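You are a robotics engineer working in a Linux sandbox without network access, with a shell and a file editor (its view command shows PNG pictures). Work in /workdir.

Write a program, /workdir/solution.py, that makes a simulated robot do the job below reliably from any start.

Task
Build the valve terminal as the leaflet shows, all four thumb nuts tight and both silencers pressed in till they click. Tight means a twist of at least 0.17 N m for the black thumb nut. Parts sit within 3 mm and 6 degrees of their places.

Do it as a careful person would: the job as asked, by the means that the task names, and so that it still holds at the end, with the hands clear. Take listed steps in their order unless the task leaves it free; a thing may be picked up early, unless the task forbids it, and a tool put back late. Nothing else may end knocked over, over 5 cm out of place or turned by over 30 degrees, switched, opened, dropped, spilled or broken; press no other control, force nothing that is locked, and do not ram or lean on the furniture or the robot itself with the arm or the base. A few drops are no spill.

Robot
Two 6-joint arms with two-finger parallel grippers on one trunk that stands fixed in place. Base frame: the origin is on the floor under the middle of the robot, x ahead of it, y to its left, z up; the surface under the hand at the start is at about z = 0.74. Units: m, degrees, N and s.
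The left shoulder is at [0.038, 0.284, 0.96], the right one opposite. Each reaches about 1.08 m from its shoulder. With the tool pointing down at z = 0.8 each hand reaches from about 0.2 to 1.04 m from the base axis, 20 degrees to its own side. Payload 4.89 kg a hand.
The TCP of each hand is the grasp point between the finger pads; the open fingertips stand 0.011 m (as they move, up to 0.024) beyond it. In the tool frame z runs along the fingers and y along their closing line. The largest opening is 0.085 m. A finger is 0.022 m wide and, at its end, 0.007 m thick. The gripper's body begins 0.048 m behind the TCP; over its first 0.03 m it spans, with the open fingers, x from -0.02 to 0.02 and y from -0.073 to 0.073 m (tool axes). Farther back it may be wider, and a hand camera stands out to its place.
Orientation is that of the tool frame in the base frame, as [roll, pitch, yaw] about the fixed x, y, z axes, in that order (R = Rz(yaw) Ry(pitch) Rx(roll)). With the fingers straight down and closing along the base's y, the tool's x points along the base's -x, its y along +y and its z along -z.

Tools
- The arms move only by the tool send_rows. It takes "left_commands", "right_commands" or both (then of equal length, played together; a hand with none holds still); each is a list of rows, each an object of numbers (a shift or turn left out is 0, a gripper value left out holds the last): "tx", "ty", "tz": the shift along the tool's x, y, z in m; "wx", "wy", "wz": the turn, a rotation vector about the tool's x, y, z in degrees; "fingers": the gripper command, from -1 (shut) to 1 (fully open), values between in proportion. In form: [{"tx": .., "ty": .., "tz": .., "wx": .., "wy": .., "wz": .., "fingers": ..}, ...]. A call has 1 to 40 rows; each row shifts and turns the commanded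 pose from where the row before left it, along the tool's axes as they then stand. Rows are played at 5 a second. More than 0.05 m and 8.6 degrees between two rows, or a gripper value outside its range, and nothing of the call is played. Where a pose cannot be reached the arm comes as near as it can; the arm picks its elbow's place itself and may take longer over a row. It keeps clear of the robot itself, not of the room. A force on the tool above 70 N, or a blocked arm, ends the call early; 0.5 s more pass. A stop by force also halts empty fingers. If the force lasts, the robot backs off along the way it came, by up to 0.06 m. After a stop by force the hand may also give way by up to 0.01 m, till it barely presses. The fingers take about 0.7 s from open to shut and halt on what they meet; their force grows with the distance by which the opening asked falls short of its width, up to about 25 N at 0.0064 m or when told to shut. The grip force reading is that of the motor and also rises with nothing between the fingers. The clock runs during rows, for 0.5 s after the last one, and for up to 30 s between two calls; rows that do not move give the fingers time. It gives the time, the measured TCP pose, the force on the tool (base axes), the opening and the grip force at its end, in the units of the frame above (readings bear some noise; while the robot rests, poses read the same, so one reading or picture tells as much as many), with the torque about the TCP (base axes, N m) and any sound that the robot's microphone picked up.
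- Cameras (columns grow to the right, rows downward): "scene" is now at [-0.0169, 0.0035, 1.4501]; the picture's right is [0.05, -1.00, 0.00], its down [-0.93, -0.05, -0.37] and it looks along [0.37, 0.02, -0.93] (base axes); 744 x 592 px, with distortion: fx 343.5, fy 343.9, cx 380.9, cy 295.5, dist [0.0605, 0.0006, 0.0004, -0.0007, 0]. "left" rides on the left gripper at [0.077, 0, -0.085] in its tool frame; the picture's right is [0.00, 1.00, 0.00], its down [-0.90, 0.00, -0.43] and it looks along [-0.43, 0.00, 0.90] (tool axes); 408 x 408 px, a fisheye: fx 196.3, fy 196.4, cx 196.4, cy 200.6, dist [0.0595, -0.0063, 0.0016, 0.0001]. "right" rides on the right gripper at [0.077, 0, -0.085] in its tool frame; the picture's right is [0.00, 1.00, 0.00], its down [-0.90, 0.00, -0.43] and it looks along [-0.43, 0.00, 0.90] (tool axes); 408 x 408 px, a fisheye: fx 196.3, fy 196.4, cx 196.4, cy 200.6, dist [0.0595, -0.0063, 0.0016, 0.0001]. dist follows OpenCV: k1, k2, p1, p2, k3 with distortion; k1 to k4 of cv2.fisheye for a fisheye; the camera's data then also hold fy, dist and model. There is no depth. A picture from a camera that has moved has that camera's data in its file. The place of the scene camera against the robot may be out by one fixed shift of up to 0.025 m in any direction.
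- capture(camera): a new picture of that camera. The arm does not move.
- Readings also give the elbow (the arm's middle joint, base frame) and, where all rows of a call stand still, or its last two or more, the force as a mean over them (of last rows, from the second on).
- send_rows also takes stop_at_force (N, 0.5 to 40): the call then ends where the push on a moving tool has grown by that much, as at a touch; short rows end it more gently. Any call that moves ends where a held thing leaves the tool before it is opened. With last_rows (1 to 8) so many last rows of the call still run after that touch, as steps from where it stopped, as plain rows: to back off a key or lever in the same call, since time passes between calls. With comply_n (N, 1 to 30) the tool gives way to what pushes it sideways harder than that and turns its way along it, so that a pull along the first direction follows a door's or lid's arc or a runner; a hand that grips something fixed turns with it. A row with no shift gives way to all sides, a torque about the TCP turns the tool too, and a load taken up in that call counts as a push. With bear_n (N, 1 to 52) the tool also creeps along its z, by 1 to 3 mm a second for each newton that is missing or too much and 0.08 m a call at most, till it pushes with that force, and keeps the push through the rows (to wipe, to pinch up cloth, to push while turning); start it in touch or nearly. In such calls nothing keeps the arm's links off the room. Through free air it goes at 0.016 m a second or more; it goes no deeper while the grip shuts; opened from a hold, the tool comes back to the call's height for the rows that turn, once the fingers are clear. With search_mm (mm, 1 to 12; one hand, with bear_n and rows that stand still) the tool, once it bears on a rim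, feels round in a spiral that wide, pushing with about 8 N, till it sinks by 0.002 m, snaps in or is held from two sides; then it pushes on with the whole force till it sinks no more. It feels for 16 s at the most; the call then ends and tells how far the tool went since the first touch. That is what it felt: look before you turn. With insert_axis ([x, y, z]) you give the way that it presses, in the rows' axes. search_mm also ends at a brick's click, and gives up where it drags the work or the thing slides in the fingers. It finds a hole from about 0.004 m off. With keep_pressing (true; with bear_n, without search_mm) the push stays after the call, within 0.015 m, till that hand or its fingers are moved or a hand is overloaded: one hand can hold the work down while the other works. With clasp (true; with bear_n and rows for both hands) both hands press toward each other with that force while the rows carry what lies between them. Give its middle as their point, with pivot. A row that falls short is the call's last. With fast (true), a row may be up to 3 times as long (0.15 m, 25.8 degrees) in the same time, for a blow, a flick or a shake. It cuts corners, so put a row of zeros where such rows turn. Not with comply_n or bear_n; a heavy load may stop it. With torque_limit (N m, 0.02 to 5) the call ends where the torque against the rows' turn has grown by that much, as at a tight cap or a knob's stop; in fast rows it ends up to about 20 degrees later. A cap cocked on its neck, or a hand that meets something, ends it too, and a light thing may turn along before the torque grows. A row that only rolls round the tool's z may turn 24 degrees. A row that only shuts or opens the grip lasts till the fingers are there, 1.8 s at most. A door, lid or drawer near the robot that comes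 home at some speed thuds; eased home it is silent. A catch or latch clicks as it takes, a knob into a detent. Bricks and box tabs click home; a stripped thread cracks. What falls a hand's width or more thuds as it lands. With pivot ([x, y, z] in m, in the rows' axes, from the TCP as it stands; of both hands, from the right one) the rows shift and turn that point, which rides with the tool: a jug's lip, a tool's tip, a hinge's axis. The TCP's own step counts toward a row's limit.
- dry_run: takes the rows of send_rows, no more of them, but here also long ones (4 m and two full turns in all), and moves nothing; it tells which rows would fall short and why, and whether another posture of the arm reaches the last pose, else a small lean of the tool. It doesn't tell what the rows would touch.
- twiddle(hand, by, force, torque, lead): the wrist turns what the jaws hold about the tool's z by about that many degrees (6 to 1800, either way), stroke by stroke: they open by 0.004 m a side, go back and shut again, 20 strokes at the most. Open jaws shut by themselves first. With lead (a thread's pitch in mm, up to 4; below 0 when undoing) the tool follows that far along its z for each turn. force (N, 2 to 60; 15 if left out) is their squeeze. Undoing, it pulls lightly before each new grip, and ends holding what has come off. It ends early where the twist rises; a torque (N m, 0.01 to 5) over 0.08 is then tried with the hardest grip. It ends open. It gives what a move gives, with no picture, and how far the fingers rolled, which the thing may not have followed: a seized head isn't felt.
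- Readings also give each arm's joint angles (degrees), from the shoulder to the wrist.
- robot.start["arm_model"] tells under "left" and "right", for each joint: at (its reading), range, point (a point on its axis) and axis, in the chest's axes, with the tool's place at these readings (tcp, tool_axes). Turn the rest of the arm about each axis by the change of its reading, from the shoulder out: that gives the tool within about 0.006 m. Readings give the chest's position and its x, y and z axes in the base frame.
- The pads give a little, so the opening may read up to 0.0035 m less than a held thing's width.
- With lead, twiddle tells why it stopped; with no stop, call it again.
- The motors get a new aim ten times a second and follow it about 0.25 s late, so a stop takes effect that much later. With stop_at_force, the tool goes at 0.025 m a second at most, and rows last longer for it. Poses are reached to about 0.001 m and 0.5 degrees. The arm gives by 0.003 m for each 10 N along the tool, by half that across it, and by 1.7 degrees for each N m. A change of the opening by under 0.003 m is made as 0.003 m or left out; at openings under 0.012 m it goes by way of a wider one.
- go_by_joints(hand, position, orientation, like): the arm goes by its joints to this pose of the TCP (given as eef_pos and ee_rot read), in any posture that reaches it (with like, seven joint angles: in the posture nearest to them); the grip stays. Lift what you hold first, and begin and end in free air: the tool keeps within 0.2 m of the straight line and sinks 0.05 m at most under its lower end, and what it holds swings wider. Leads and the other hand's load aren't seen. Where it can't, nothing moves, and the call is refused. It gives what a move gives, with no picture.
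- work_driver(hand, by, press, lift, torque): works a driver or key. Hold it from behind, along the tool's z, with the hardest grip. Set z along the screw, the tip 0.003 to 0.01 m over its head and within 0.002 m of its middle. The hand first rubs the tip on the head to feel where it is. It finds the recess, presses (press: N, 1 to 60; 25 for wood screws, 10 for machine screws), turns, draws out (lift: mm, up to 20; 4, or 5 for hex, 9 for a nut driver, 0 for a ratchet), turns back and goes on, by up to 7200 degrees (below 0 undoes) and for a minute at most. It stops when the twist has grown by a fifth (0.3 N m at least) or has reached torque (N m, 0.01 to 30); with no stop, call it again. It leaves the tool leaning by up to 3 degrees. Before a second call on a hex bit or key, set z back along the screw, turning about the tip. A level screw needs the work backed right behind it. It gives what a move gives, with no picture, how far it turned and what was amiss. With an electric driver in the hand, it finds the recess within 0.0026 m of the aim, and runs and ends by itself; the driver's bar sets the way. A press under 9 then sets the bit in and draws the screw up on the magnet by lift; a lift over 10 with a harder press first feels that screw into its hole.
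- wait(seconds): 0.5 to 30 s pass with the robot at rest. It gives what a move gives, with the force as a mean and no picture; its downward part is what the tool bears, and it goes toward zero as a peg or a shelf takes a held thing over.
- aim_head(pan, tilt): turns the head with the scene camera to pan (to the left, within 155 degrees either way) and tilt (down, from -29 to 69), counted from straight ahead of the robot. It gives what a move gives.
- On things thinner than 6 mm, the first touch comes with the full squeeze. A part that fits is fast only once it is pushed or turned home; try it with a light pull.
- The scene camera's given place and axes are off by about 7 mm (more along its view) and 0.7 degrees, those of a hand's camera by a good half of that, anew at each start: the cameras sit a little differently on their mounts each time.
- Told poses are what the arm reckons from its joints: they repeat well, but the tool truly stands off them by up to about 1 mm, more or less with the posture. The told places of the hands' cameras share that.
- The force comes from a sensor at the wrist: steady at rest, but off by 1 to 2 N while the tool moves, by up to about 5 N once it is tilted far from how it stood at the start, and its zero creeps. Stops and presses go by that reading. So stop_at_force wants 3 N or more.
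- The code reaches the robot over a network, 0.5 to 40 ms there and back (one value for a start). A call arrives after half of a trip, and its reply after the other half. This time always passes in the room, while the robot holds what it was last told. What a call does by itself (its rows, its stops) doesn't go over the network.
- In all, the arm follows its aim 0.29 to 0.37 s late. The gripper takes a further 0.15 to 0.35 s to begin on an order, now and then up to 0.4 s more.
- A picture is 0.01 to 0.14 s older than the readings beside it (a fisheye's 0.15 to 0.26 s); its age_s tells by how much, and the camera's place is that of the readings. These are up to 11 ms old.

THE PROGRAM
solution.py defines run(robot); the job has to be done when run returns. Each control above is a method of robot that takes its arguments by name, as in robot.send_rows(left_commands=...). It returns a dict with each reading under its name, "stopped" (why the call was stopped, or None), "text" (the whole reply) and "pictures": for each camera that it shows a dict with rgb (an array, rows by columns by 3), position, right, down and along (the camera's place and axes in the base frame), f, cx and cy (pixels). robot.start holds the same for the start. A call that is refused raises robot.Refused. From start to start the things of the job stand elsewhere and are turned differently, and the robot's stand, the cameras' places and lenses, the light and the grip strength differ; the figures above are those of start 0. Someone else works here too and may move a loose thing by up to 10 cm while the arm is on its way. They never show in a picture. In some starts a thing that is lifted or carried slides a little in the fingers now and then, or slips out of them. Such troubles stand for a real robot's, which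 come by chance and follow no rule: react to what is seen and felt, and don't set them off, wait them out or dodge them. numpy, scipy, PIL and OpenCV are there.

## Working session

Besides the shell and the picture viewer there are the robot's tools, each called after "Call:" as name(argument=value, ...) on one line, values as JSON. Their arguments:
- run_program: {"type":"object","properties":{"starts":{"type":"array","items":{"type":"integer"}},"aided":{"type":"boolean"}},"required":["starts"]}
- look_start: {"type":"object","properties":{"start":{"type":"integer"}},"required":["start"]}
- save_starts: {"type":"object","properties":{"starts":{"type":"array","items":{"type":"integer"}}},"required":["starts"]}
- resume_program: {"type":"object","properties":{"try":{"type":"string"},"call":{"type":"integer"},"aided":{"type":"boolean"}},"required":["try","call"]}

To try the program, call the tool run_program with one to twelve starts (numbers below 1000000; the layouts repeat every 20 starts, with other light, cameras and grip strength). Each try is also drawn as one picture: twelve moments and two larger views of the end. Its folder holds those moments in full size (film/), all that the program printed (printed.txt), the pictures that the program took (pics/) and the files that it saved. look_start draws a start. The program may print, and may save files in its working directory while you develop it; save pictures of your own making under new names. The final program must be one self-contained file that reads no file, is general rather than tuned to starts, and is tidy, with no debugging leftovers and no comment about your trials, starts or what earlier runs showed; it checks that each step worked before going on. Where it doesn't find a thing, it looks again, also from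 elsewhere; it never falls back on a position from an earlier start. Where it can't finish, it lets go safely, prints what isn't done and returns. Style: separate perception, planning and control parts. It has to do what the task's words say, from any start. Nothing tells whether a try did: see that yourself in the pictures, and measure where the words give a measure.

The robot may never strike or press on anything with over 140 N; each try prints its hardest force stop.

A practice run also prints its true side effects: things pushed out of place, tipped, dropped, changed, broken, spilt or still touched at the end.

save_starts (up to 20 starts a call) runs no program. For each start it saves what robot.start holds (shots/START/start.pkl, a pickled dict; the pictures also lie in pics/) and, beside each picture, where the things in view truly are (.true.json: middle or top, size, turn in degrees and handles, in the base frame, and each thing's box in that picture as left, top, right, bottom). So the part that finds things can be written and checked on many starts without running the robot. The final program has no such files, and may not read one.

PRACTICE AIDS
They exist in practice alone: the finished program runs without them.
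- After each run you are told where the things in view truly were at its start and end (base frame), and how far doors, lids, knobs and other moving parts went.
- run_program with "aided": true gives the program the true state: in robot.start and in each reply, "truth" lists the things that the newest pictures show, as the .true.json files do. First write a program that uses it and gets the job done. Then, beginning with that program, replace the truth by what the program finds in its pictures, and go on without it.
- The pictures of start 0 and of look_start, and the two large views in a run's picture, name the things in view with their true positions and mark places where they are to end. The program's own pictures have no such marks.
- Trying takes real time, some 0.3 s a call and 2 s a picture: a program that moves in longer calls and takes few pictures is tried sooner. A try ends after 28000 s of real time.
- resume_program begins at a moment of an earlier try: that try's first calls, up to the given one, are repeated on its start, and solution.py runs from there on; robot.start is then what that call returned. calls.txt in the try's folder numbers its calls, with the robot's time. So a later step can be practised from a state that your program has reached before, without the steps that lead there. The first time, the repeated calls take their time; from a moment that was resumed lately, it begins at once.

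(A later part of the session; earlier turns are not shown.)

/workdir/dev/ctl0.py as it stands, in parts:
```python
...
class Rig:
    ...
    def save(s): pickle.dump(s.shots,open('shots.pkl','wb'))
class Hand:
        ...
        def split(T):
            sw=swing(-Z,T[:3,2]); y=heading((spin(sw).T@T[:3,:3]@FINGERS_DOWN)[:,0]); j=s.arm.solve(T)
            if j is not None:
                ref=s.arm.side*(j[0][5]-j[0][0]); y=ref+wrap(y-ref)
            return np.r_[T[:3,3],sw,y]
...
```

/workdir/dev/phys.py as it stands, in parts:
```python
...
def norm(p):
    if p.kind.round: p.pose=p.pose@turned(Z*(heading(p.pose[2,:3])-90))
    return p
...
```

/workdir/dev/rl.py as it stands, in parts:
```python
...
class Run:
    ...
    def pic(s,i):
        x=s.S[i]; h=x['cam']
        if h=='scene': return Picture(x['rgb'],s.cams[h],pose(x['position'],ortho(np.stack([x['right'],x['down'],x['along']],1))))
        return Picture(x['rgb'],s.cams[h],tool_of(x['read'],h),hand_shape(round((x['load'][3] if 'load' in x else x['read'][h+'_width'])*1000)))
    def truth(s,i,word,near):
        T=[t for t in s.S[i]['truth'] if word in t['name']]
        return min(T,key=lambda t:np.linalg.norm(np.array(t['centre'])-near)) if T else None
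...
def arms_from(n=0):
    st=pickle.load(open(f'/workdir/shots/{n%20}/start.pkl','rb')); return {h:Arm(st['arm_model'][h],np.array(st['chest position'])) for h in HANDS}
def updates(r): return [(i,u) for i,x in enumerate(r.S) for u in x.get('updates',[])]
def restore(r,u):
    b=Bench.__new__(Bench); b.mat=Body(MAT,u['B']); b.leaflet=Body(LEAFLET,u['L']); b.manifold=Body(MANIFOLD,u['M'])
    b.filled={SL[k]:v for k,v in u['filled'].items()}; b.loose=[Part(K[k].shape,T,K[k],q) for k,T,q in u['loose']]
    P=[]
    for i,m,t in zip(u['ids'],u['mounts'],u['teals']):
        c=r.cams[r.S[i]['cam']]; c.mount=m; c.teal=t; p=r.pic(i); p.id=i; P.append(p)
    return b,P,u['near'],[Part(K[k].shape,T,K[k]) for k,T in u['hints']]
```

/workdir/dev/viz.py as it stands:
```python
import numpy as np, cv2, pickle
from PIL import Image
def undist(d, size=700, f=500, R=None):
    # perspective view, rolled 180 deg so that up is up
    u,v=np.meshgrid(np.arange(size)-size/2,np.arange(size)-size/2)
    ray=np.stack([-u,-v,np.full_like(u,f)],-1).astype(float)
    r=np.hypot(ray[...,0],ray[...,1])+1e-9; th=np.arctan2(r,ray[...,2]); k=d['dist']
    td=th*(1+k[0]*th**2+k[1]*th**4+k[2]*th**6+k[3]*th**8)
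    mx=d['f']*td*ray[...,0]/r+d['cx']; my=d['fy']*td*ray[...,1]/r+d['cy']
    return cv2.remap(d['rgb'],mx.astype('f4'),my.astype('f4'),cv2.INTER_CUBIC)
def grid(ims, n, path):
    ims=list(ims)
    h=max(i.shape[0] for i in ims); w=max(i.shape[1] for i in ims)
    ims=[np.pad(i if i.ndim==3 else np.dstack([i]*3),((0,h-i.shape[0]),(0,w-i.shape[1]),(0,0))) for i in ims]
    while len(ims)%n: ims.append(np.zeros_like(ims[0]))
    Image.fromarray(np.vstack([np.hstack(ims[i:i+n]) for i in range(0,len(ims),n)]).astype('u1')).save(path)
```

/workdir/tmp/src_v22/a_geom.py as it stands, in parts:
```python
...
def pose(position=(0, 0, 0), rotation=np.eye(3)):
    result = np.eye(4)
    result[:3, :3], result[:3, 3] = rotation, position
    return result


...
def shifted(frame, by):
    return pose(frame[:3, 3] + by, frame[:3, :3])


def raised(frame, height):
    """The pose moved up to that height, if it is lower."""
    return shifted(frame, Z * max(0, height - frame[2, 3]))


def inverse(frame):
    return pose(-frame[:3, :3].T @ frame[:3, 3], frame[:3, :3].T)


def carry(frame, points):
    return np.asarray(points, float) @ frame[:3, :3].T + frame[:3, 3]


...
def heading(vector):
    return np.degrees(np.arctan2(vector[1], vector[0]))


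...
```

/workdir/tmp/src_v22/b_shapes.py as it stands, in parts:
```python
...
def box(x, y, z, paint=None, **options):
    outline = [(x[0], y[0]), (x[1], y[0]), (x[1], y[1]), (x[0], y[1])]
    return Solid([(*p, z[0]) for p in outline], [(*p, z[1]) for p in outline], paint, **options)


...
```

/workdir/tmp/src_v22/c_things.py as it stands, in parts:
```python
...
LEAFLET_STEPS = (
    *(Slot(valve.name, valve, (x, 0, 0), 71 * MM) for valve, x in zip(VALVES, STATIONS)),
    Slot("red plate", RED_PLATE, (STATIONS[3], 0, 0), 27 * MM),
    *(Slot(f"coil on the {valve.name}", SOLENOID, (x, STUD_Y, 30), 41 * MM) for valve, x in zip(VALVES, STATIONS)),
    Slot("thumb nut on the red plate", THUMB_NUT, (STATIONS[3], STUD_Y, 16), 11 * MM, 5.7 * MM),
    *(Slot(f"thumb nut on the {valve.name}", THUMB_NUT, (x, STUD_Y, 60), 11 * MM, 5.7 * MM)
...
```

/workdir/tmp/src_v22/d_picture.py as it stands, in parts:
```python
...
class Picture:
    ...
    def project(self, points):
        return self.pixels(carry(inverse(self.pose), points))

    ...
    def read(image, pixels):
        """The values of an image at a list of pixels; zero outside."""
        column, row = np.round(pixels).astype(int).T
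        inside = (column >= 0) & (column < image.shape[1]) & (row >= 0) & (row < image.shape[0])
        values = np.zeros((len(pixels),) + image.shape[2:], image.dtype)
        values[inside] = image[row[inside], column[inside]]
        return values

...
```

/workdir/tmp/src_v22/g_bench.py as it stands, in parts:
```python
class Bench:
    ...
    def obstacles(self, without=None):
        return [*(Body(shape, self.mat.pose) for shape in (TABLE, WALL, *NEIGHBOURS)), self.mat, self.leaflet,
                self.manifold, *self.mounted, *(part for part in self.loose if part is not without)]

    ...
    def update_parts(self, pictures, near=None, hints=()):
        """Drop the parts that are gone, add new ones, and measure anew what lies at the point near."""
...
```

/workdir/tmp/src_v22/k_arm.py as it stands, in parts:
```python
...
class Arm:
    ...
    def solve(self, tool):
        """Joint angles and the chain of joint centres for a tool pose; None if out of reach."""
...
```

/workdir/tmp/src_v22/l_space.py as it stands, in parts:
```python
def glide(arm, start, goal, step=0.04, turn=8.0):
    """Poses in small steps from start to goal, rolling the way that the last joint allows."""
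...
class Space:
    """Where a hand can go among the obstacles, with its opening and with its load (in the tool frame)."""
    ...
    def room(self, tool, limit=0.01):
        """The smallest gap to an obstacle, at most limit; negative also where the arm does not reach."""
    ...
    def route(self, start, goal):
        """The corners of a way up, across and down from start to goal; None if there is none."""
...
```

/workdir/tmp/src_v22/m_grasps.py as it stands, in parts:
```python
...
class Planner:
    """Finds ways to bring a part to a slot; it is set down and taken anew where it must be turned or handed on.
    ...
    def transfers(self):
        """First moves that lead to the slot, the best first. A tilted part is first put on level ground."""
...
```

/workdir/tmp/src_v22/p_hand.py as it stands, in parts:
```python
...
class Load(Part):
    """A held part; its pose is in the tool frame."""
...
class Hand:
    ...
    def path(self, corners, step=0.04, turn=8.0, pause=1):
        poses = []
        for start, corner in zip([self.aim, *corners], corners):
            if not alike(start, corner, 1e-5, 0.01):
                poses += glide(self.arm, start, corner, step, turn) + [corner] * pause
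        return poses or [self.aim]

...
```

```bash
cd /workdir/dev; cat rl.py; cat ed.py build.py; sed -n 78,90p ../runs/028_start121/log.txt | cut -c1-220
```

```text
exec(open('lab.py').read())
K={k.name:k for k in KINDS}
class Run:
    def __init__(s,name):
        s.dir=glob.glob(f'/workdir/runs/{name}*')[0]; s.S=pickle.load(open(s.dir+'/shots.pkl','rb')); s.cams={}
        for x in s.S:
            if x['cam'] not in s.cams: s.cams[x['cam']]=Camera(x,np.eye(4) if x['cam']=='scene' else CAMERA_MOUNT)
            if 'mount' in x: s.cams[x['cam']].mount=x['mount']
    def pic(s,i):
        x=s.S[i]; h=x['cam']
        if h=='scene': return Picture(x['rgb'],s.cams[h],pose(x['position'],ortho(np.stack([x['right'],x['down'],x['along']],1))))
        return Picture(x['rgb'],s.cams[h],tool_of(x['read'],h),hand_shape(round((x['load'][3] if 'load' in x else x['read'][h+'_width'])*1000)))
    def truth(s,i,word,near):
        T=[t for t in s.S[i]['truth'] if word in t['name']]
        return min(T,key=lambda t:np.linalg.norm(np.array(t['centre'])-near)) if T else None
SL={s.name:s for s in LEAFLET_STEPS}
def arms_from(n=0):
    st=pickle.load(open(f'/workdir/shots/{n%20}/start.pkl','rb')); return {h:Arm(st['arm_model'][h],np.array(st['chest position'])) for h in HANDS}
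def updates(r): return [(i,u) for i,x in enumerate(r.S) for u in x.get('updates',[])]
def restore(r,u):
    b=Bench.__new__(Bench); b.mat=Body(MAT,u['B']); b.leaflet=Body(LEAFLET,u['L']); b.manifold=Body(MANIFOLD,u['M'])
    b.filled={SL[k]:v for k,v in u['filled'].items()}; b.loose=[Part(K[k].shape,T,K[k],q) for k,T,q in u['loose']]
    P=[]
    for i,m,t in zip(u['ids'],u['mounts'],u['teals']):
        c=r.cams[r.S[i]['cam']]; c.mount=m; c.teal=t; p=r.pic(i); p.id=i; P.append(p)
    return b,P,u['near'],[Part(K[k].shape,T,K[k]) for k,T in u['hints']]
def sub(path, old, new, count=1):
    s=open('/workdir/dev/'+path).read()
    assert s.count(old)>=1, ('missing', path, old[:60])
    assert count==0 or s.count(old)==count, ('ambiguous', path, s.count(old), old[:60])
    open('/workdir/dev/'+path,'w').write(s.replace(old,new))
def between(path, first, last, new):
    s=open('/workdir/dev/'+path).read()
    a=s.index(first); b=s.index(last,a) if last else len(s)
    open('/workdir/dev/'+path,'w').write(s[:a]+new+s[b:])
"""build.py [extra files]: writes ../solution.py"""
import glob,re,sys
parts=[open(f).read().strip('\n') for f in sorted(glob.glob('src/*.py'))]
s='\n\n\n'.join(parts)+'\n'
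s=re.sub(r'(# =+\n)\n(class |def |@)',r'\1\n\n\2',s)
s=re.sub(r'([^\n])\n\n(# =+\n# )',r'\1\n\n\n\2',s)
for f in sys.argv[1:]: s+='\n\n'+open(f).read()
compile(s,'solution.py','exec'); open('../solution.py','w').write(s); print(s.count('\n'),'lines')
 305  481.4 p52    update 2 pics, 12 loose
 313  502.3 p54    update 4 pics, 12 loose
 313  502.3 p54    examined right 4 green valve [ 0.846 -0.061  0.755] tilt 90 q 0.64 [err [ 0.2  0.  -0.2] yaw 11.1 tilt 90.0/90]
 318  515.3 p54    plan right w 44/56 c 1.20 lean 45>45 final False [ 0.632 -0.012  0.797]
 321  517.6 p55    confirm True q 0.73 green valve [ 0.846 -0.061  0.755] tilt 90 q 0.64 [err [ 0.1  0.1 -0.3] yaw 8.7 tilt 90.0/90]
 326  530.2 p55    took w 0.0439 f 23.0
 326  530.2 p55  SETBACK there is no way to carry the green valve
 328  534.3 p55  == green valve   cpu 156
 354  548.3 p55      feel True short [-0.  -0.1  8.6] F [-1.3, -1.6, 0.4]
 356  551.0 p55    set down
 364  559.2 p57    update 2 pics, 12 loose
 372  579.8 p59    update 4 pics, 12 loose
 372  579.8 p59    examined right 4 green valve [ 0.846 -0.061  0.754] tilt 90 q 0.65 [err [-0.   0.4 -0.8] yaw -21.1 tilt 89.9/90]
```

```bash
cd /workdir/dev; cat src/e_survey.py
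```

```text
def climb(rate, steps, halvings):
    """The change, in multiples of the steps and of their halves, that a rating likes best."""
    change = np.zeros(len(steps))
    best = rate(change)
    for level in range(halvings + 1):
        for _ in range(12):
            before = best
            for step in np.diag(steps)[np.nonzero(steps)] / 2 ** level:
                for trial in (change + step, change - step):
                    value = rate(trial)
                    if value > best:
                        best, change = value, trial
                        break
            if best == before:
                break
    return change


class Survey:
    """The paint in some pictures that no known thing accounts for, and the relief of the known things.

    What is matched to the paint should not sink into the body firm."""

    def __init__(self, pictures, firm=None):
        self.firm = firm
        self.paints = {picture: dict(picture.paints) for picture in pictures}
        self.reliefs = {picture: np.zeros(picture.clear.shape, np.uint8) for picture in pictures}

    def cancel(self, picture, mask, paints):
        maps = self.paints[picture]
        for paint in paints:
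            maps[paint] = np.where(mask & (maps[paint] > 0), 0, maps[paint])

    def confine(self, mat):
        """Disregard the floor, the wall and the neighbours' benches."""
        for picture in self.paints:
            self.cancel(picture, ~picture.mask(mat.pose, [WORK_AREA]), ("black", "grey", "print"))

    def explain(self, body, grow=2):
        for picture, maps in self.paints.items():
            relief = self.reliefs[picture] = np.maximum(self.reliefs[picture], picture.relief(body))
            for paint in {solid.paint for solid in body.shape.solids}:
                solids = [solid for solid in body.shape.solids if solid.paint == paint]
                top = max(level_of(carry(body.pose, solid.corners)).max() for solid in solids)
                shown = relief <= top if paint == "print" else picture.paints[paint] > 0
                self.cancel(picture, picture.mask(body.pose, solids, grow) & shown, list(maps))

    def shows(self, picture, points):
        """Which of the points a picture has in view, with no known thing in front of them."""
        pixels = picture.project(points)
        return picture.read(picture.clear, pixels) & (picture.read(self.reliefs[picture], pixels) <= level_of(points))

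    def views(self, point, count):
        """The nearest pictures that show the point."""
        seeing = [picture for picture in self.paints if self.shows(picture, point[None])[0]]
        return sorted(seeing, key=lambda picture: np.linalg.norm(picture.eye - point))[:count]

    def hidden(self, body, picture, window=np.s_[:]):
        """The pixels at which a known thing would stand in front of the body."""
        return self.reliefs[picture][window] > max(0, level_of(carry(body.pose, body.shape.corners)).max())

    def match(self, body, picture):
        """How many pixels speak for the body standing there, less those that speak against it."""
        eye = carry(inverse(body.pose), picture.eye)
        solids = sorted(body.shape.hull, key=lambda solid: -np.sum((solid.middle - eye) ** 2))
        solids += [solid for solid in body.shape.solids if solid.mark and solid.lid @ (eye - solid.middle) > 0]
        outlines = list(picture.outlines(body.pose, solids))
        pixels = np.vstack(outlines)
        if not len(pixels):
            return 0.0
        low, high = (np.clip(corner, 0, picture.camera.size).astype(int)
                     for corner in (pixels.min(axis=0), pixels.max(axis=0) + 2))
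        if np.any(high <= low):
            return 0.0
        canvas = np.zeros((high - low)[::-1], np.uint8)
        numbers = {solid.paint: number for number, solid in enumerate(solids, 1)}
        for solid, outline in zip(solids, outlines):
            fill(canvas, outline - low, numbers[solid.paint])
        window = np.s_[low[1]:high[1], low[0]:high[0]]
        canvas[self.hidden(body, picture, window)] = 0
        return sum(cv2.sumElems(self.paints[picture][paint][window] * (canvas == number))[0]
                   for paint, number in numbers.items()) / 100

    def rate(self, body, pictures=None):
        total = sum(self.match(body, picture) for picture in pictures or self.paints)
        if self.firm:
            depth = -self.firm.shape.distance(carry(inverse(self.firm.pose) @ body.pose, body.shape.skin), 0)
            total -= abs(total) * max(0, depth / MM - 1.5) / 8
        return total

    def adjust(self, body, steps, halvings, pictures=None, axes=np.eye(3)):
        """The body moved, in steps along and about the axes, to where it matches best."""
        moved = lambda change: body.moved(axes @ change[:3], axes @ change[3:])
        return moved(climb(lambda change: self.rate(moved(change), pictures), steps, halvings))

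    def place(self, guesses, steps, halvings=3, tries=3):
        """The best match near one of the guesses."""
        guesses = sorted(guesses, key=self.rate, reverse=True)[:tries]
        return max((self.adjust(guess, steps, halvings) for guess in guesses), key=self.rate)

    def quality(self, body, pictures, if_hidden=0.0):
        """From 1 for a clean match down to 0, also where the same paint goes on all round."""
        area, hidden, around = 1, 0, []
        for picture in pictures:
            inner, near, far = (picture.mask(body.pose, body.shape.hull, grow) & picture.clear for grow in (0, 3, 7))
            area, hidden = area + inner.sum(), hidden + np.sum(inner & self.hidden(body, picture))
            around += list(self.paints[picture][body.shape.solids[0].paint][far & ~near] > 0)
        return (self.rate(body, pictures) + if_hidden * hidden) / area - np.mean(around or [0])


def lying(kind, up, yaw, point, ground):
    """A part lying at that point with its direction up pointing upward."""
    rotation = spin(Z * yaw) @ spin(swing(up, Z))
    frame = pose(point - rotation @ kind.shape.middle, rotation)
    return Part(kind.shape, shifted(frame, Z * (ground - carry(frame, kind.shape.corners)[:, 2].min())), kind)


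class Terrain:
    """The height of what a loose part may rest on, in cells over the work area."""

    CELL = 0.004

    def __init__(self, mat, bodies):
        self.frame, self.low = mat.pose, WORK_AREA.corners.min(axis=0)[:2]
        self.supports = [Body(TABLE, mat.pose), mat, *bodies]
        u, v = np.meshgrid(*(np.arange(a, b, self.CELL) for a, b in zip(self.low, WORK_AREA.corners.max(axis=0))))
        self.heights = np.full(u.shape, TABLE_HEIGHT, np.float32)
        broad = [carry(body.pose, solid.corners) for body in self.supports for solid in body.shape.hull
                 if np.ptp(solid.corners, axis=0)[:2].min() > 0.022]
        for corners in sorted(broad, key=lambda corners: corners[:, 2].max()):
            fill(self.heights, self.cells(corners), corners[:, 2].max())
        self.points = carry(mat.pose, np.stack([u, v, 0 * u], axis=-1))
        self.points[..., 2] = self.heights

    def cells(self, points):
        return (carry(inverse(self.frame), points)[..., :2] - self.low) / self.CELL

    def height(self, point):
        return Picture.read(self.heights, self.cells([point]))[0]

    def is_raised(self, point):
        return self.height(point) > MANIFOLD_TOP - 0.005

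    def around(self, point):
        return Picture.read(self.heights, self.cells(point + 0.02 * np.array([X, Y, -X, -Y])))

    def uneven(self, point):
        return np.ptp(self.around(point)) > 0.002

    def grounds(self, point):
        """The heights on which a part at that point may rest: what is below it, and a ledge beside it."""
        below, ledge = self.height(point), self.around(point).max()
        return (below, ledge) if ledge > max(below, MANIFOLD_TOP) + 0.01 else (below,)

    def gap(self, body):
        """How far a body is from just touching its support."""
        return abs(min(body.distance(support, 0.02) for support in self.supports))


FLAT = np.array([0.006, 0.006, 0.004, 0, 0, 12])
FREE = np.array([0.003, 0.003, 0.003, 8, 8, 8])
SHIFT = np.array([0.003, 0.003, 0.004, 0, 0, 0])


def likely_poses(survey, terrain, kind, point, pictures):
    """Ways for a part of this kind to lie at about that point."""
    rate = lambda part: survey.rate(part, pictures)
    for halvings in (0, 1):
        guesses = []
        for up, ground in itertools.product(kind.rests, terrain.grounds(point)):
            yaws = [0] if kind.round and up[2] else range(0, 360, 20)
            guesses += sorted((lying(kind, up, yaw, point, ground) for yaw in yaws), key=rate)[-1 - halvings:]
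        flat = sorted((survey.adjust(guess, FLAT, halvings, pictures) for guess in guesses), key=rate)
        point = flat[-1].middle
    flat = [survey.adjust(part, FLAT / 4, 1, pictures) for part in flat[-4:]]
    tilted = [survey.adjust(part, FREE, 2, pictures) for part in flat]
    if kind is SOLENOID and terrain.is_raised(point):  # its grey plug does not stand out against the metal
        block = pose(COIL.hull[0].middle)
        turns = [pose(rotation=turn) for turn in Rotation.create_group("O").as_matrix() if turn[:, 2].sum() > 0]
        tilted += [replace(part, pose=part.pose @ block @ turn @ inverse(block))
                   for part in (flat[-1], tilted[-1]) for turn in turns]
    if kind.slants and terrain.uneven(point):
        slanted = (lying(kind, spin(Y * slant) @ Z, yaw, point, terrain.height(point))
                   for slant in (90, *kind.slants) for yaw in range(0, 360, 30))
        tilted += sorted((survey.adjust(part, SHIFT, 1, pictures) for part in slanted), key=rate)[-24:]
    return flat + tilted


MARK_COLOURS = {"black": (-0.5, -0.5, -0.5), "yellow": (1.5, 0, -1.5), "lettering": (-1, 1, 0)}


def mark_evidence(part, pictures):
    """Above zero where the holes, the lamp and the lettering show at their places; below where they fail to."""
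    total = 0.0
    for picture, mark in itertools.product(pictures, part.shape.solids):
        middle = carry(part.pose, mark.middle)
        sight = picture.eye - middle
        facing = part.pose[:3, :3] @ mark.lid @ unit(sight)
        if not mark.mark or mark.paint not in MARK_COLOURS or facing < 0.3 or part.hides(picture.eye, middle):
            continue
        radius = np.ptp(mark.corners, axis=0)[:2].min() / 2
        rim = mark.corners - mark.middle
        inner, outer = (picture.project(carry(part.pose, mark.middle + offsets))
                        for offsets in (rim / 3, rim + unit(rim) * radius * 0.8))
        if picture.read(picture.clear, outer).all():
            inside, outside = (np.log(np.median(picture.read(picture.rgb, pixels), axis=0).clip(0) + 6)
                               for pixels in (inner, outer))
            contrast = (inside - outside) @ MARK_COLOURS[mark.paint]
            total += np.clip(contrast - 0.15, -0.15, 0.3) * facing / (sight @ sight)
    return total / sum(1 / np.sum((picture.eye - part.middle) ** 2) for picture in pictures)


def is_level(part, tolerance=0.8):
    """Whether a part lies as it would on a flat surface."""
    slopes = np.degrees(np.arcsin(abs(part.pose[2, :3]).clip(0, 1)))
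    return slopes.max() > 90 - tolerance or (part.kind.round and slopes[2] < tolerance)


def best_pose(survey, terrain, candidates, pictures, others):
    """The candidate, or its twin, that agrees best with the paint, the edges, the marks and the support."""
    candidates = sorted(candidates, key=lambda part: survey.rate(part, pictures), reverse=True)
    most, merits = max(1, survey.rate(candidates[0], pictures)), {}
    trust_in_edges = 2.5 if terrain.is_raised(candidates[0].middle) else 1
    for part in candidates:
        if merits and survey.rate(part, pictures) < 0.7 * most:
            break
        level = is_level(part) and not (part.kind.slants and terrain.uneven(part.middle) and abs(part.pose[2, 2]) < 0.5)
        tilt = 0.05 if level else 10
        agreement = fit_edges(part, pictures, others, [0.003, 0.003, 0.003, tilt, tilt, 8], reach=3)
        merit = (survey.rate(part, pictures) / most + trust_in_edges * agreement - 0.08 * (not level)
                 - 0.04 * max(0, terrain.gap(part) / MM - 1.5))
        for twin in [part] + [part.moved(0, part.pose[:3, :3] @ axis * 180) for axis in part.kind.twins]:
            merits[twin] = merit + 0.6 * mark_evidence(twin, pictures) + 0.02 * twin.pose[2, 2]
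    part = max(merits, key=merits.get)
    if part.kind.round:
        part.pose = part.pose @ turned(Z * (heading(part.pose[2, :3]) - 90))
    part.quality = survey.quality(part, pictures)
    return part


def find_parts(survey, terrain, others, near=None, hints=()):
    """The loose parts that the pictures show, if wished only those near a point. Hints are poses worth trying."""
    found = []
    probes = terrain.points[None] + np.array([0.009, 0.024])[:, None, None, None] * Z
    pixels = {picture: picture.project(probes.reshape(-1, 3)) for picture in survey.paints}
    shown = {picture: survey.shows(picture, probes.reshape(-1, 3)) for picture in pixels}
    seen = np.sum(list(shown.values()), axis=0)
    for paints in (["blue"], ["green"], ["orange"], ["red"], ["black", "grey"]):
        untried = (seen >= min(2, len(pixels))).reshape(probes.shape[:3])
        if near is not None:
            untried &= np.linalg.norm((probes - near)[..., :2], axis=-1) < 0.16
        for _ in range(20):
            votes = sum(np.max([picture.read(survey.paints[picture][paint], where) for paint in paints], axis=0) / 100
                        * shown[picture] for picture, where in pixels.items())
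            votes = (votes / np.maximum(seen, 1)).reshape(untried.shape).clip(-0.2)
            peaks = sum(share * ndimage.gaussian_filter(votes, (0, blur, blur)) for share, blur in ((1, 1.2), (0.5, 4)))
            cell = np.unravel_index((peaks * untried).argmax(), peaks.shape)
            if not untried[cell] or peaks[cell] < 0.25:
                break
            untried &= np.linalg.norm((probes - probes[cell])[..., :2], axis=-1) > 0.018
            pictures = survey.views(probes[cell], 4)
            if not pictures:
                continue
            candidates = [part for kind in KINDS if kind.paint in paints
                          for part in likely_poses(survey, terrain, kind, probes[cell], pictures)]
            candidates += [replace(hint) for hint in hints
                           if hint.kind.paint in paints and np.linalg.norm(hint.middle - probes[cell]) < 0.04]
            part = best_pose(survey, terrain, candidates, pictures, others + found)
            if part.quality > (0.22 if terrain.is_raised(part.middle) else 0.3):
                found.append(part)
                survey.explain(part)
    return found
```

```bash
cd /workdir/dev; cat lab.py | head -30; cat > /tmp/c2.py <<'E'
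import sys; sys.path.insert(0,'/workdir/dev')
exec(open('rl.py').read())
r=Run('028_start121')
i,u=[x for x in updates(r) if x[0]==54][0]
b,P,near,h=restore(r,u); b.update_parts(P,near,h)
print('mat',b.mat.pose[:3,3],'leaflet',b.leaflet.pose[:3,3],heading(b.leaflet.pose[:3,0]))
part=[p for p in b.loose if p.kind.name=='green valve'][0]
A=arms_from(1); 
pl=Planner(b,part,LEAFLET_STEPS[1],{a:(lambda t,a=a:0.5*(a is not A['right'])) for a in A.values()},[])
t=next(pl.transfers()); print(t.arm.side,t.grasp.width,t.target[:3,3])
tool=part.pose@t.grasp.pose; print('tool',tool[:3,3],tool[:3,2],tool[:3,0])
b.loose.remove(part)
load=Load(part.shape,inverse(t.grasp.pose),part.kind,1,t.grasp)
sp=Space(t.arm,b.obstacles(),t.grasp.width,load)
for hh in (0,0.03,0.05,0.07,0.09,0.12,0.15,0.2,0.25,0.3):
    T=shifted(tool,Z*hh); s=t.arm.solve(T); print(hh,round(sp.room(T,0.05),4),s and np.round(s[0]))
goal=shifted(t.target@t.grasp.pose,Z*0.03); print('goal',goal[:3,3],goal[:3,2],goal[:3,0])
for hh in (0,0.03,0.05,0.07,0.09,0.12,0.15,0.2,0.25,0.3):
    T=shifted(goal,Z*hh); s=t.arm.solve(T); print(hh,round(sp.room(T,0.05),4),s and np.round(s[0]))
st=shifted(tool,Z*0.03)
print(sp.route(st,goal))
for H in (0.89,0.91,0.97):
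    up,over=raised(st,H),raised(goal,H)
    print(H,[round(sp.room(T,0.03)*1e3) for T in glide(t.arm,up,over,step=0.02)])
E
OMP_NUM_THREADS=1 python /tmp/c2.py
```

```text
import os,glob,pickle,time,sys
for m in sorted(glob.glob('/workdir/dev/src/*.py')):
    exec(compile(open(m).read(),m,'exec'))
from viz import grid
np.set_printoptions(precision=3,suppress=True,linewidth=200)
STARTS=(0,3,4,6,9,10,11,12,14,15,18,19)
def tool_of(r,h): return pose(r[h+'_eef_pos'],Rotation.from_euler('xyz',r[h+'_ee_rot'],degrees=True).as_matrix())
def ortho(R):
    u,_,v=np.linalg.svd(R); return u@v
class Data:
    def __init__(s,n):
        s.n=n; s.D=pickle.load(open(glob.glob(f'/workdir/runs/01[23]_start{n}/data.pkl')[0],'rb')); s.S=s.D['shots']; s.cams={}
        for x in s.S: 
            if x['cam'] not in s.cams: s.cams[x['cam']]=Camera(x,np.eye(4) if x['cam']=='scene' else CAMERA_MOUNT)
        T=s.D['truth']; get=lambda n:([t for t in T if t['name']==n]+[None])[0]
        fr=lambda t,z: t and pose((*t['centre'][:2],z),spin(Z*t['yaw']))
        s.M=fr(get('valve manifold'),0.79); s.B=fr(get('valve terminal board'),0.752); s.L=fr(get('valve terminal leaflet'),0.74); s.parts=s.D['parts']
        f=f'/workdir/tmp/cal{n}.pkl'
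        if os.path.exists(f):
            c=pickle.load(open(f,'rb')); s.Mfit=c['M']; s.B=c.get('B',s.B); s.L=c.get('L',s.L)
            for h in HANDS: s.cams[h].mount=c[h]
            for h,t in c.get('teal',{}).items(): s.cams[h].teal=t
    def pic(s,x):
        h=x['cam']
        if h=='scene': return Picture(x['rgb'],s.cams[h],pose(x['position'],ortho(np.stack([x['right'],x['down'],x['along']],1))))
        return Picture(x['rgb'],s.cams[h],tool_of(x['read'],h),hand_shape(round(x['read'][h+'_width']*1000)))
    def pics(s,tag,h=None): return [s.pic(x) for x in s.S if x['tag']==tag and h in(None,x['cam'])]
def show(p,bodies,centre=None,half=160,k=2,others=(),gam=0.7,mask=True):
    c=np.round(p.project(bodies[0].middle if centre is None else centre)).astype(int)-half
    im=p.rgb.clip(0,255).copy()
mat [0.541 0.064 0.752] leaflet [0.83  0.185 0.74 ] -90.5
-1.0 0.044 [ 0.632 -0.012  0.797]
tool [ 0.855 -0.082  0.768] [-0.275  0.652 -0.706] [-0.274  0.651  0.708]
0 -0.0083 [ 3. 72. 37. 90. 48. 63.]
0.03 -0.0083 [ 3. 70. 36. 87. 48. 63.]
0.05 -0.0083 [ 3. 68. 36. 85. 48. 63.]
0.07 -0.0083 [ 3. 67. 35. 83. 48. 63.]
0.09 -0.0083 [ 3. 66. 34. 81. 48. 63.]
0.12 -0.0083 [ 3. 65. 32. 78. 48. 63.]
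0.15 -0.0083 [ 3. 65. 29. 74. 48. 63.]
0.2 -0.0022 [ 3. 65. 21. 67. 48. 63.]
0.25 -1.0 None
0.3 -1.0 None
goal [0.632 0.013 0.85 ] [ 0.612 -0.354 -0.707] [-0.612  0.354 -0.707]
0 0.0187 [ 39.  43.  93. 156. 131.  62.]
0.03 0.0187 [ 39.  40.  93. 152. 131.  62.]
0.05 0.0207 [ 39.  39.  92. 150. 131.  62.]
0.07 0.0344 [ 39.  37.  92. 148. 131.  62.]
0.09 0.0486 [ 39.  35.  91. 145. 131.  62.]
0.12 0.05 [ 39.  33.  89. 142. 131.  62.]
0.15 0.05 [ 39.  31.  88. 138. 131.  62.]
0.2 0.05 [ 39.  28.  84. 132. 131.  62.]
0.25 0.05 [ 39.  26.  80. 125. 131.  62.]
0.3 0.05 [ 39.  24.  75. 118. 131.  62.]
None
0.89 [-13, -16, -12, -5, -2, 2, 8, 18, 25, 30, 30, 30, 30, 30, 29, 19]
0.91 [-13, -10, -5, 0, 1, 7, 14, 22, 30, 30, 30, 30, 30, 30, 30, 27]
0.97 [4, 9, 8, 12, 14, 20, 30, 30, 30, 30, 30, 30, 30, 30, 30, 30]
```

```bash
cd /workdir/dev; grep -nE "SETBACK|END|DROP|CRASH|NO PLAN|neighbour|hindrance|sweep|search_near|furniture" ../runs/028_start121/log.txt | cut -c1-170 | sed -n 30,62p; cat > /tmp/c3.py <<'E'
import sys; sys.path.insert(0,'/workdir/dev')
exec(open('rl.py').read())
r=Run('028_start121')
U=updates(r); i,u=U[-1]
b,P,near,h=restore(r,u)
c=np.array([0.347,-0.071,0.755]); print('in mat frame',carry(inverse(b.mat.pose),c), heading(b.mat.pose[:3,0]))
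best=[]
for k,x in enumerate(r.S):
    if x['cam']=='scene': continue
    t=r.truth(k,'coil',c)
    if t and np.linalg.norm(np.array(t['centre'])-c)<0.01:
        p=r.pic(k); px=p.project(c)
        if 30<px[0]<380 and 30<px[1]<330: best.append((np.linalg.norm(p.eye-c),k,t['tilt']))
best.sort(); print(best[:6])
from PIL import Image
ims=[r.pic(k).rgb.clip(0,255).astype(np.uint8) for _,k,_ in best[:3]]
Image.fromarray(np.hstack(ims)).save('../tmp/a.png')
E
OMP_NUM_THREADS=1 python /tmp/c3.py
```

```text
286:1260 1877.7 p161 DROP coil 10
288:1261 1881.6 p161 SETBACK the coil slipped out of the fingers
290:1264 1886.7 p161 search_near [ 0.431 -0.065  0.912]
293:1279 1901.6 p164 search_near [ 0.529 -0.029  0.789]
296:1291 1916.0 p167 search_near [0.523 0.023 0.789]
299:1304 1929.0 p170 search_near [0.517 0.075 0.789]
302:1316 1940.7 p173 sweep 1
303:1397 2025.0 p191 furniture mat [0.541 0.064] -88.2 leaflet [0.823 0.192] -92.2
323:1459 2133.3 p200 SETBACK the coil slipped out of the fingers
327:1461 2134.7 p200 search_near [0.614 0.391 0.766]
330:1474 2148.0 p203 sweep 1
331:1552 2232.4 p221 furniture mat [0.541 0.064] -88.2 leaflet [0.823 0.192] -92.5
339:1580 2284.6 p224 SETBACK the coil slipped out of the fingers
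341:1583 2289.7 p224 search_near [0.56  0.052 0.913]
345:1597 2303.7 p227 search_near [0.524 0.024 0.789]
348:1609 2317.2 p230 search_near [0.518 0.075 0.789]
351:1621 2331.3 p233 search_near [ 0.529 -0.028  0.789]
354:1633 2346.9 p236 sweep 2
355:1745 2472.1 p260 furniture mat [0.541 0.064] -88.2 leaflet [0.824 0.193] -92.2
366:1788 2559.7 p265 search_near [0.641 0.051 0.812]
370:1800 2572.2 p268 search_near [0.523 0.024 0.789]
373:1813 2588.3 p271 search_near [0.518 0.076 0.789]
376:1825 2601.6 p274 search_near [ 0.529 -0.028  0.789]
379:1837 2616.0 p277 sweep 3
380:1898 2685.0 p289 furniture mat [0.541 0.064] -88.2 leaflet [0.824 0.192] -92.2
387:1926 2724.2 p292 DROP coil 4
388:1927 2727.2 p292 SETBACK the coil slipped out of the fingers
390:1930 2732.3 p292 search_near [0.69  0.114 0.885]
394:1942 2743.8 p295 search_near [0.518 0.075 0.789]
397:1954 2762.4 p298 search_near [0.523 0.023 0.789]
400:1966 2774.8 p301 sweep 4
401:2053 2865.6 p319 furniture mat [0.541 0.064] -88.2 leaflet [0.823 0.192] -92.2
418:2091 2932.6 p325 sweep 1
in mat frame [ 0.129 -0.198  0.003] -88.25
[(np.float64(0.23661061549938245), 164, 0), (np.float64(0.2455186241545875), 344, 0), (np.float64(0.24638878629045485), 249, 0), (np.float64(0.2566662476532004), 324, 0), (np.float64(0.26400455864669947), 326, 0), (np.float64(0.2640148235278595), 311, 0)]
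```

View /workdir/tmp/a.png

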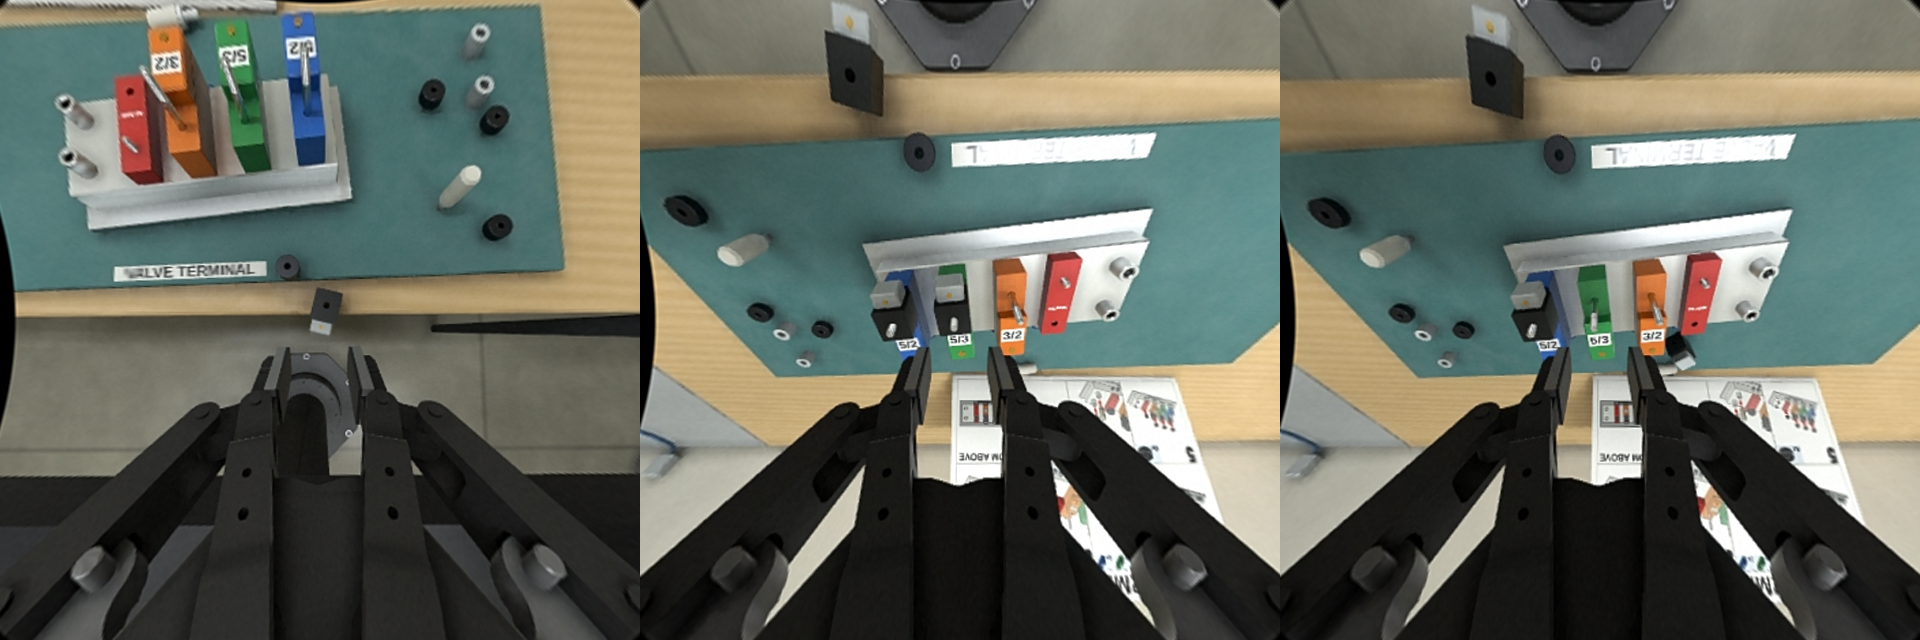

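```bash
cd /workdir/dev; nproc; cat > /tmp/c4.py <<'E'
import sys; sys.path.insert(0,'/workdir/dev')
exec(open('rl.py').read())
front=float(sys.argv[1])
WORK_AREA=box((-570, 570), (front, 440), (-13, -12))
r=Run(sys.argv[2]); out=[]
U=[(i,u) for i,u in updates(r) if not u['hints']]
n=0
for i,u in U[:7]:
    b,P,near,h=restore(r,u); old=list(b.loose); b.update_parts(P,near,h); n+=1
    for p in b.loose:
        if p in old: continue
        y=carry(inverse(b.mat.pose),p.middle)[1]
        if y<-0.15:
            T=[t for k in u['ids'] for t in r.S[k]['truth'] or []]
            e=min([np.linalg.norm(np.array(t['centre'])-p.middle) for t in T if p.kind.name.split()[-1] in t['name']] or [-1])
            out.append(f"{i}:{p.kind.name} y{y*1e3:.0f} q{p.quality:.2f} e{e*1e3:.0f}")
print(sys.argv[2],n,out)
E
ls ../runs | grep -E "^02[678]" | xargs -P 8 -I{} sh -c 'OMP_NUM_THREADS=1 timeout 550 python /tmp/c4.py -225 {} 2>&1 | tail -1'
```

```text
2
026_start49 2 ['22:coil y-182 q0.32 e-1000', '22:coil y-197 q0.35 e-1000', '22:silencer y-185 q0.31 e-1000', '22:silencer y-159 q0.38 e-1000']
026_start46 2 ['22:silencer y-152 q0.50 e-1000']
026_start40 1 ['22:coil y-194 q0.31 e-1000', '22:coil y-182 q0.32 e-1000']
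026_start44 2 ['22:coil y-174 q0.37 e-1000', '22:silencer y-155 q0.47 e-1000', '22:silencer y-207 q0.32 e-1000']
026_start55 1 ['22:coil y-186 q0.33 e-1000', '22:coil y-180 q0.42 e-1000']
026_start52 3 ['22:coil y-171 q0.31 e-1000', '22:coil y-187 q0.38 e-1000', '22:coil y-190 q0.34 e-1000']
026_start58 1 ['22:coil y-178 q0.30 e-1000', '22:coil y-188 q0.33 e-1000', '22:coil y-175 q0.46 e-1000', '22:coil y-198 q0.30 e-1000', '22:coil y-192 q0.40 e-1000', '22:coil y-184 q0.43 e-1000']
Still running in the background as job /tmp/bash_jobs.1000/fce8d50bf1e4 (pid 7889).
```

```bash
kill -- -$(cat /tmp/bash_jobs.1000/fce8d50bf1e4/pid) 2>/dev/null; cd /workdir/dev; cat src/d_picture.py src/f_fixtures.py
```

```text
# =====================================================================================
# Perception
# =====================================================================================

class Camera:
    """A lens, its place on its carrier, and the colour that the mat has in its pictures."""

    FISHEYE_FIELD = 231

    def __init__(self, data, mount):
        self.mount, self.teal = mount, self.mat_colour(data["rgb"])
        height, width = data["rgb"].shape[:2]
        lens = np.array([[data["f"], 0, data["cx"]], [0, data["fy"], data["cy"]], [0, 0, 1]])
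        fisheye = data["model"] == "fisheye"
        self.size = (640, 640) if fisheye else (width, height)
        self.focal = data["f"] * (1.1 if fisheye else 1)
        self.centre = np.array(self.size) / 2
        straight = np.array([[self.focal, 0, self.centre[0]], [0, self.focal, self.centre[1]], [0, 0, 1]])
        self.maps = (cv2.fisheye if fisheye else cv2).initUndistortRectifyMap(
            lens, np.array(data["dist"], float), np.eye(3), straight, self.size, cv2.CV_32FC1)
        u, v = self.maps
        self.field = (u > 2) & (u < width - 3) & (v > 2) & (v < height - 3)
        if fisheye:
            self.field &= np.hypot(u - data["cx"], v - data["cy"]) < self.FISHEYE_FIELD

    @staticmethod
    def mat_colour(rgb):
        colours = cv2.blur(rgb, (5, 5)).reshape(-1, 3).astype(np.float32)
        red, green, blue = colours.T
        teal = (green > 35) & (red < 0.8 * green) & (red > 0.5 * green) & (abs(blue - 0.96 * green) < 0.16 * green)
        return np.median(colours[teal], axis=0) if teal.sum() > 300 else np.float32((64, 94, 90))


class Picture:
    """An undistorted picture. The carrier is the pose of what the camera rides on."""

    def __init__(self, rgb, camera, carrier, hand=None):
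        self.camera, self.carrier = camera, carrier
        self.rgb = cv2.remap(rgb.astype(np.float32), *camera.maps, cv2.INTER_CUBIC)
        self.clear = camera.field.copy()
        if hand:
            self.clear &= ~self.mask(carrier, hand.hull[:-1], grow=3)

    @property
    def pose(self):
        return self.carrier @ self.camera.mount

    @property
    def eye(self):
        return self.pose[:3, 3]

    def pixels(self, local):
        return local[..., :2] / np.maximum(local[..., 2:], 0.002) * self.camera.focal + self.camera.centre

    def project(self, points):
        return self.pixels(carry(inverse(self.pose), points))

    @staticmethod
    def read(image, pixels):
        """The values of an image at a list of pixels; zero outside."""
        column, row = np.round(pixels).astype(int).T
        inside = (column >= 0) & (column < image.shape[1]) & (row >= 0) & (row < image.shape[0])
        values = np.zeros((len(pixels),) + image.shape[2:], image.dtype)
        values[inside] = image[row[inside], column[inside]]
        return values

    def outlines(self, frame, solids):
        """For each solid the pixels whose convex hull it covers."""
        into = inverse(self.pose) @ frame
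        for solid in solids:
            corners = carry(into, solid.corners)
            depth = corners[:, 2:] - 0.01
            if depth.min() < 0:
                ahead = depth[:, 0] > 0
                share = depth[ahead, None] / (depth[ahead, None] - depth[~ahead])
                cuts = corners[ahead, None] * (1 - share) + corners[~ahead] * share
                corners = np.vstack([corners[ahead], *cuts])
            yield self.pixels(corners)

    def mask(self, frame, solids, grow=0):
        """The pixels that these solids cover, grown by so many pixels."""
        canvas = np.zeros(self.clear.shape, np.uint8)
        for outline in self.outlines(frame, solids):
            fill(canvas, outline, 1)
        spread = cv2.dilate if grow > 0 else cv2.erode
        return spread(canvas, np.ones((3, 3), np.uint8), iterations=abs(grow)) > 0

    def relief(self, body):
        """For each pixel, at what level its line of sight meets the body; 0 where it does not, or only low down."""
        canvas, layers = np.zeros(self.clear.shape, np.uint8), []
        for solid in body.shape.hull:
            points = carry(body.pose, np.vstack([solid.corners, solid.points]))
            levels, local = level_of(points), carry(inverse(self.pose), points)
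            pixels, ahead = self.pixels(local), local[:, 2] > 0.01
            layers += [(level, pixels[ahead & (levels >= level)]) for level in range(15, 160, 3)
                       if levels.min() - 3 < level < levels.max()]
        for level, pixels in sorted(layers, key=lambda layer: layer[0]):
            fill(canvas, pixels, level)
        return canvas

    def paints(self):
        """For each paint, how much each pixel looks like it, from -100 to 100.

        Bare mat and wood speak fully against a paint; other things less, as they may stand in front."""
        colour = cv2.GaussianBlur(self.rgb, (0, 0), 0.8).clip(0) / self.camera.teal * np.float32((0.63, 0.9, 0.9))
        red, green, blue = cv2.split(np.log(colour + 0.05))
        warm, cold, light = red - green, blue - green, np.log(colour.mean(axis=2) + 0.05)
        tint, hue = np.hypot(warm, cold), 0.55 * warm + cold
        margins = {
            "teal": [(0.17 - np.hypot(warm + 0.35, cold)) / 0.07, (light + 1) / 0.2],
            "wood": [(0.14 - np.hypot(warm - 0.15, cold + 0.3)) / 0.06, (light + 0.8) / 0.2],
            "blue": [(cold - 0.26) / 0.12],
            "green": [(-cold - 0.21) / 0.09, (-warm - 0.18) / 0.1],
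            "orange": [(warm - 0.36) / 0.1, -hue / 0.08],
            "red": [(warm - 0.3) / 0.12, hue / 0.08],
            "yellow": [(-cold - 0.15) / 0.1, (warm + 0.15) / 0.1, (0.4 - warm) / 0.1],
            "black": [np.maximum((0.19 - tint) / 0.07, (-light - 1.1 - np.maximum(tint, 2.5 * tint - 0.6)) / 0.2),
                      (0.1 - light) / 0.5],
            "grey": [(0.21 - tint) / 0.07, (light + 0.62) / 0.2]}
        paints = {paint: np.min(rules, axis=0).clip(-1, 1) for paint, rules in margins.items()}
        paints["black"] = cv2.dilate(paints["black"], np.ones((3, 3), np.uint8))
        floor = -0.3 - 0.7 * np.maximum(paints["teal"], paints.pop("wood")).clip(0)
        paints = {paint: (100 * np.maximum(likeness, floor) * self.clear).astype(np.int8)
                  for paint, likeness in paints.items()}
        return {**paints, "print": paints["grey"], "lettering": paints["red"]}


def level_of(points):
    """Heights above the table in mm."""
    return (points[..., 2] - TABLE_HEIGHT) / MM


def fill(canvas, pixels, value):
    if len(pixels):
        cv2.fillConvexPoly(canvas, cv2.convexHull((pixels * 4 + 0.5).astype(np.int32)), value, shift=2)


def visible_edges(body, picture, others):
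    """Points on the edges of a body that the picture shows, and the edges' directions."""
    eye = carry(inverse(body.pose), picture.eye)
    points, tangents = [], []
    for solid in body.shape.solids:
        one, other = np.sum(solid.faces * (solid.points - eye), axis=2) < 0
        seen = np.where(solid.smooth, one ^ other, one | other) & solid.sharp
        points.append(carry(body.pose, solid.points[seen]))
        tangents.append(solid.tangents[seen] @ body.pose[:3, :3].T)
    points, tangents = np.vstack(points), np.vstack(tangents)
    seen = picture.read(picture.clear, picture.project(points))
    for blocker in [body, *others]:
        seen &= ~blocker.hides(picture.eye, points)
    return points[seen], tangents[seen]


def find_edges(picture, pixels, normals, reach):
    """How far along each normal the nearest strong step in colour lies, and a weight for it."""
    steps = np.arange(-reach - 1.5, reach + 1.51, 0.5)
    line = pixels[:, None] + steps[None, :, None] * normals[:, None]
    beside = (normals[:, None, ::-1] * (1, -1))
    profile = sum(cv2.remap(picture.rgb, (line + k * beside).astype(np.float32), None, cv2.INTER_CUBIC)
                  for k in (-1, 0, 1)) / 3
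    rise, steps = np.linalg.norm(profile[:, 4:] - profile[:, :-4], axis=2), steps[2:-2]
    peak = (rise * np.exp(-0.5 * (steps / reach) ** 2))[:, 1:-1].argmax(axis=1) + 1
    before, top, after = (rise[np.arange(len(peak)), peak + k] for k in (-1, 0, 1))
    nudge = 0.5 * (before - after) / np.minimum(before - 2 * top + after, -1e-6)
    return steps[peak] + 0.5 * nudge.clip(-1, 1), np.clip((top - 7) / 22, 0, 1) * (abs(nudge) < 1)


def fit_edges(body, pictures, others, slack, axes=np.eye(3), reach=4, calibrate=False):
    """Move a body till its edges lie on those in the pictures.

    slack tells how far it may be expected to shift along and turn about the axes.  With calibrate,
    the mount of the pictures' camera is corrected too.  Gives the share of the edges that agree."""
    stiffness = 1 / np.r_[slack, [0.003] * 3, [0.4] * 3] ** 2
    total, share = np.zeros(12), 0.0
    for reach in [reach] * 3 + [max(2, reach / 2)] * 2 + [1.5] * 2:
        rows, middle = [], body.middle
        for picture in pictures:
            points, tangents = visible_edges(body, picture, others)
            if not len(points):
                continue
            pixels = picture.project(points)
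            normals = unit(picture.project(points + tangents * 1e-4) - pixels)[:, ::-1] * (1, -1)
            pull = np.stack([np.sum((picture.project(points + axis * 1e-5) - pixels) * normals, axis=1) / 1e-5
                             for axis in np.eye(3)], axis=1)
            lens = -picture.pose[:3, :3] * calibrate
            rows.append(np.c_[pull @ axes, np.radians(np.cross(points - middle, pull)) @ axes,
                              pull @ lens, np.radians(np.cross(points - picture.eye, pull)) @ lens,
                              np.transpose(find_edges(picture, pixels, normals, reach))])
        if not rows:
            return 0.0
        slopes, misses, strengths = np.split(np.vstack(rows), [12, 13], axis=1)
        step = np.zeros((12, 1))
        for _ in range(5):
            weighted = slopes * strengths / (1 + ((misses - slopes @ step) / (0.25 * reach)) ** 2)
            step = np.linalg.solve(weighted.T @ slopes + np.diag(stiffness),
                                   weighted.T @ misses - (stiffness * total)[:, None])
        shift, turn, mount_shift, mount_turn = step.reshape(4, 3)
        body.pose = body.moved(axes @ shift, axes @ turn).pose
        if calibrate:
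            pictures[0].camera.mount = pictures[0].camera.mount @ pose(mount_shift, spin(mount_turn))
        total += step.ravel()
        share = np.mean((strengths > 0.1) & (abs(misses) < 0.8))
    return share


def grid_of(shape, frame, xs, ys, yaws):
    return [Body(shape, frame @ pose((x, y, 0), spin(Z * yaw))) for x, y, yaw in itertools.product(xs, ys, yaws)]


SLIDE = np.array([0.02, 0.02, 0, 0, 0, 4])


def find_mat(picture):
    survey = Survey([picture])
    guesses = grid_of(MAT, pose(Z * MAT_TOP), np.arange(0.3, 1, 0.05), np.arange(-0.3, 0.31, 0.1), (-105, -90, -75))
    mat = survey.place(guesses, SLIDE)
    return mat if survey.quality(mat, [picture]) > 0.2 else None


def find_leaflet(picture, mat):
    survey = Survey([picture])
    survey.confine(mat)
    behind = shifted(mat.pose, Z * (TABLE_HEIGHT - MAT_TOP))
    return survey.place(grid_of(LEAFLET, behind, np.arange(-0.3, 0.31, 0.05), np.arange(0.26, 0.48, 0.04), [0]), SLIDE)


def find_manifold(pictures, mat, leaflet):
    """Roughly where the manifold stands on the mat; it may be the other way round."""
    survey = Survey(pictures)
    survey.confine(mat)
    survey.explain(leaflet)
    guesses = grid_of(Shape(*MANIFOLD.hull[:2]), shifted(mat.pose, Z * (MANIFOLD_TOP - MAT_TOP)),
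                      np.arange(-0.32, 0.33, 0.04), np.arange(-0.12, 0.13, 0.04), range(0, 180, 20))
    return Body(MANIFOLD, survey.place(guesses, SLIDE).pose)


def orient_manifold(manifold, pictures):
    """The manifold as close pictures show it, the right way round."""
    survey = Survey(pictures)
    guesses = [Body(MANIFOLD, manifold.pose @ turned(Z * yaw)) for yaw in (0, 180)]
    return survey.place(guesses, SLIDE, halvings=4)


def calibrate(manifold, pictures):
    """Correct a hand camera's mount and the manifold's pose, tried both ways round, from views of the manifold.

    Gives the share of the edges that agree."""
    camera, survey, trials = pictures[0].camera, Survey(pictures), []
    moved = lambda change, by: manifold.moved((*change[:2], 0) - by, Z * change[2])
    for _ in range(2):
        camera.mount = CAMERA_MOUNT
        change = climb(lambda c: sum(survey.match(moved(c, p.pose[:3, :3] @ c[3:]), p) for p in pictures),
                       np.array([0.004, 0.004, 2, 0.004, 0.004, 0.004]), 2)
        manifold.pose, camera.mount = moved(change, 0 * Z).pose, camera.mount @ pose(change[3:])
        for reach in (6, 3):
            share = fit_edges(manifold, pictures, [], [0.01, 0.01, 2e-5, 1e-3, 1e-3, 3], reach=reach, calibrate=True)
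        trials.append((share, manifold.pose, camera.mount))
        manifold.pose = manifold.pose @ turned(Z * 180)
    share, manifold.pose, camera.mount = max(trials, key=lambda trial: trial[0])
    return share
```

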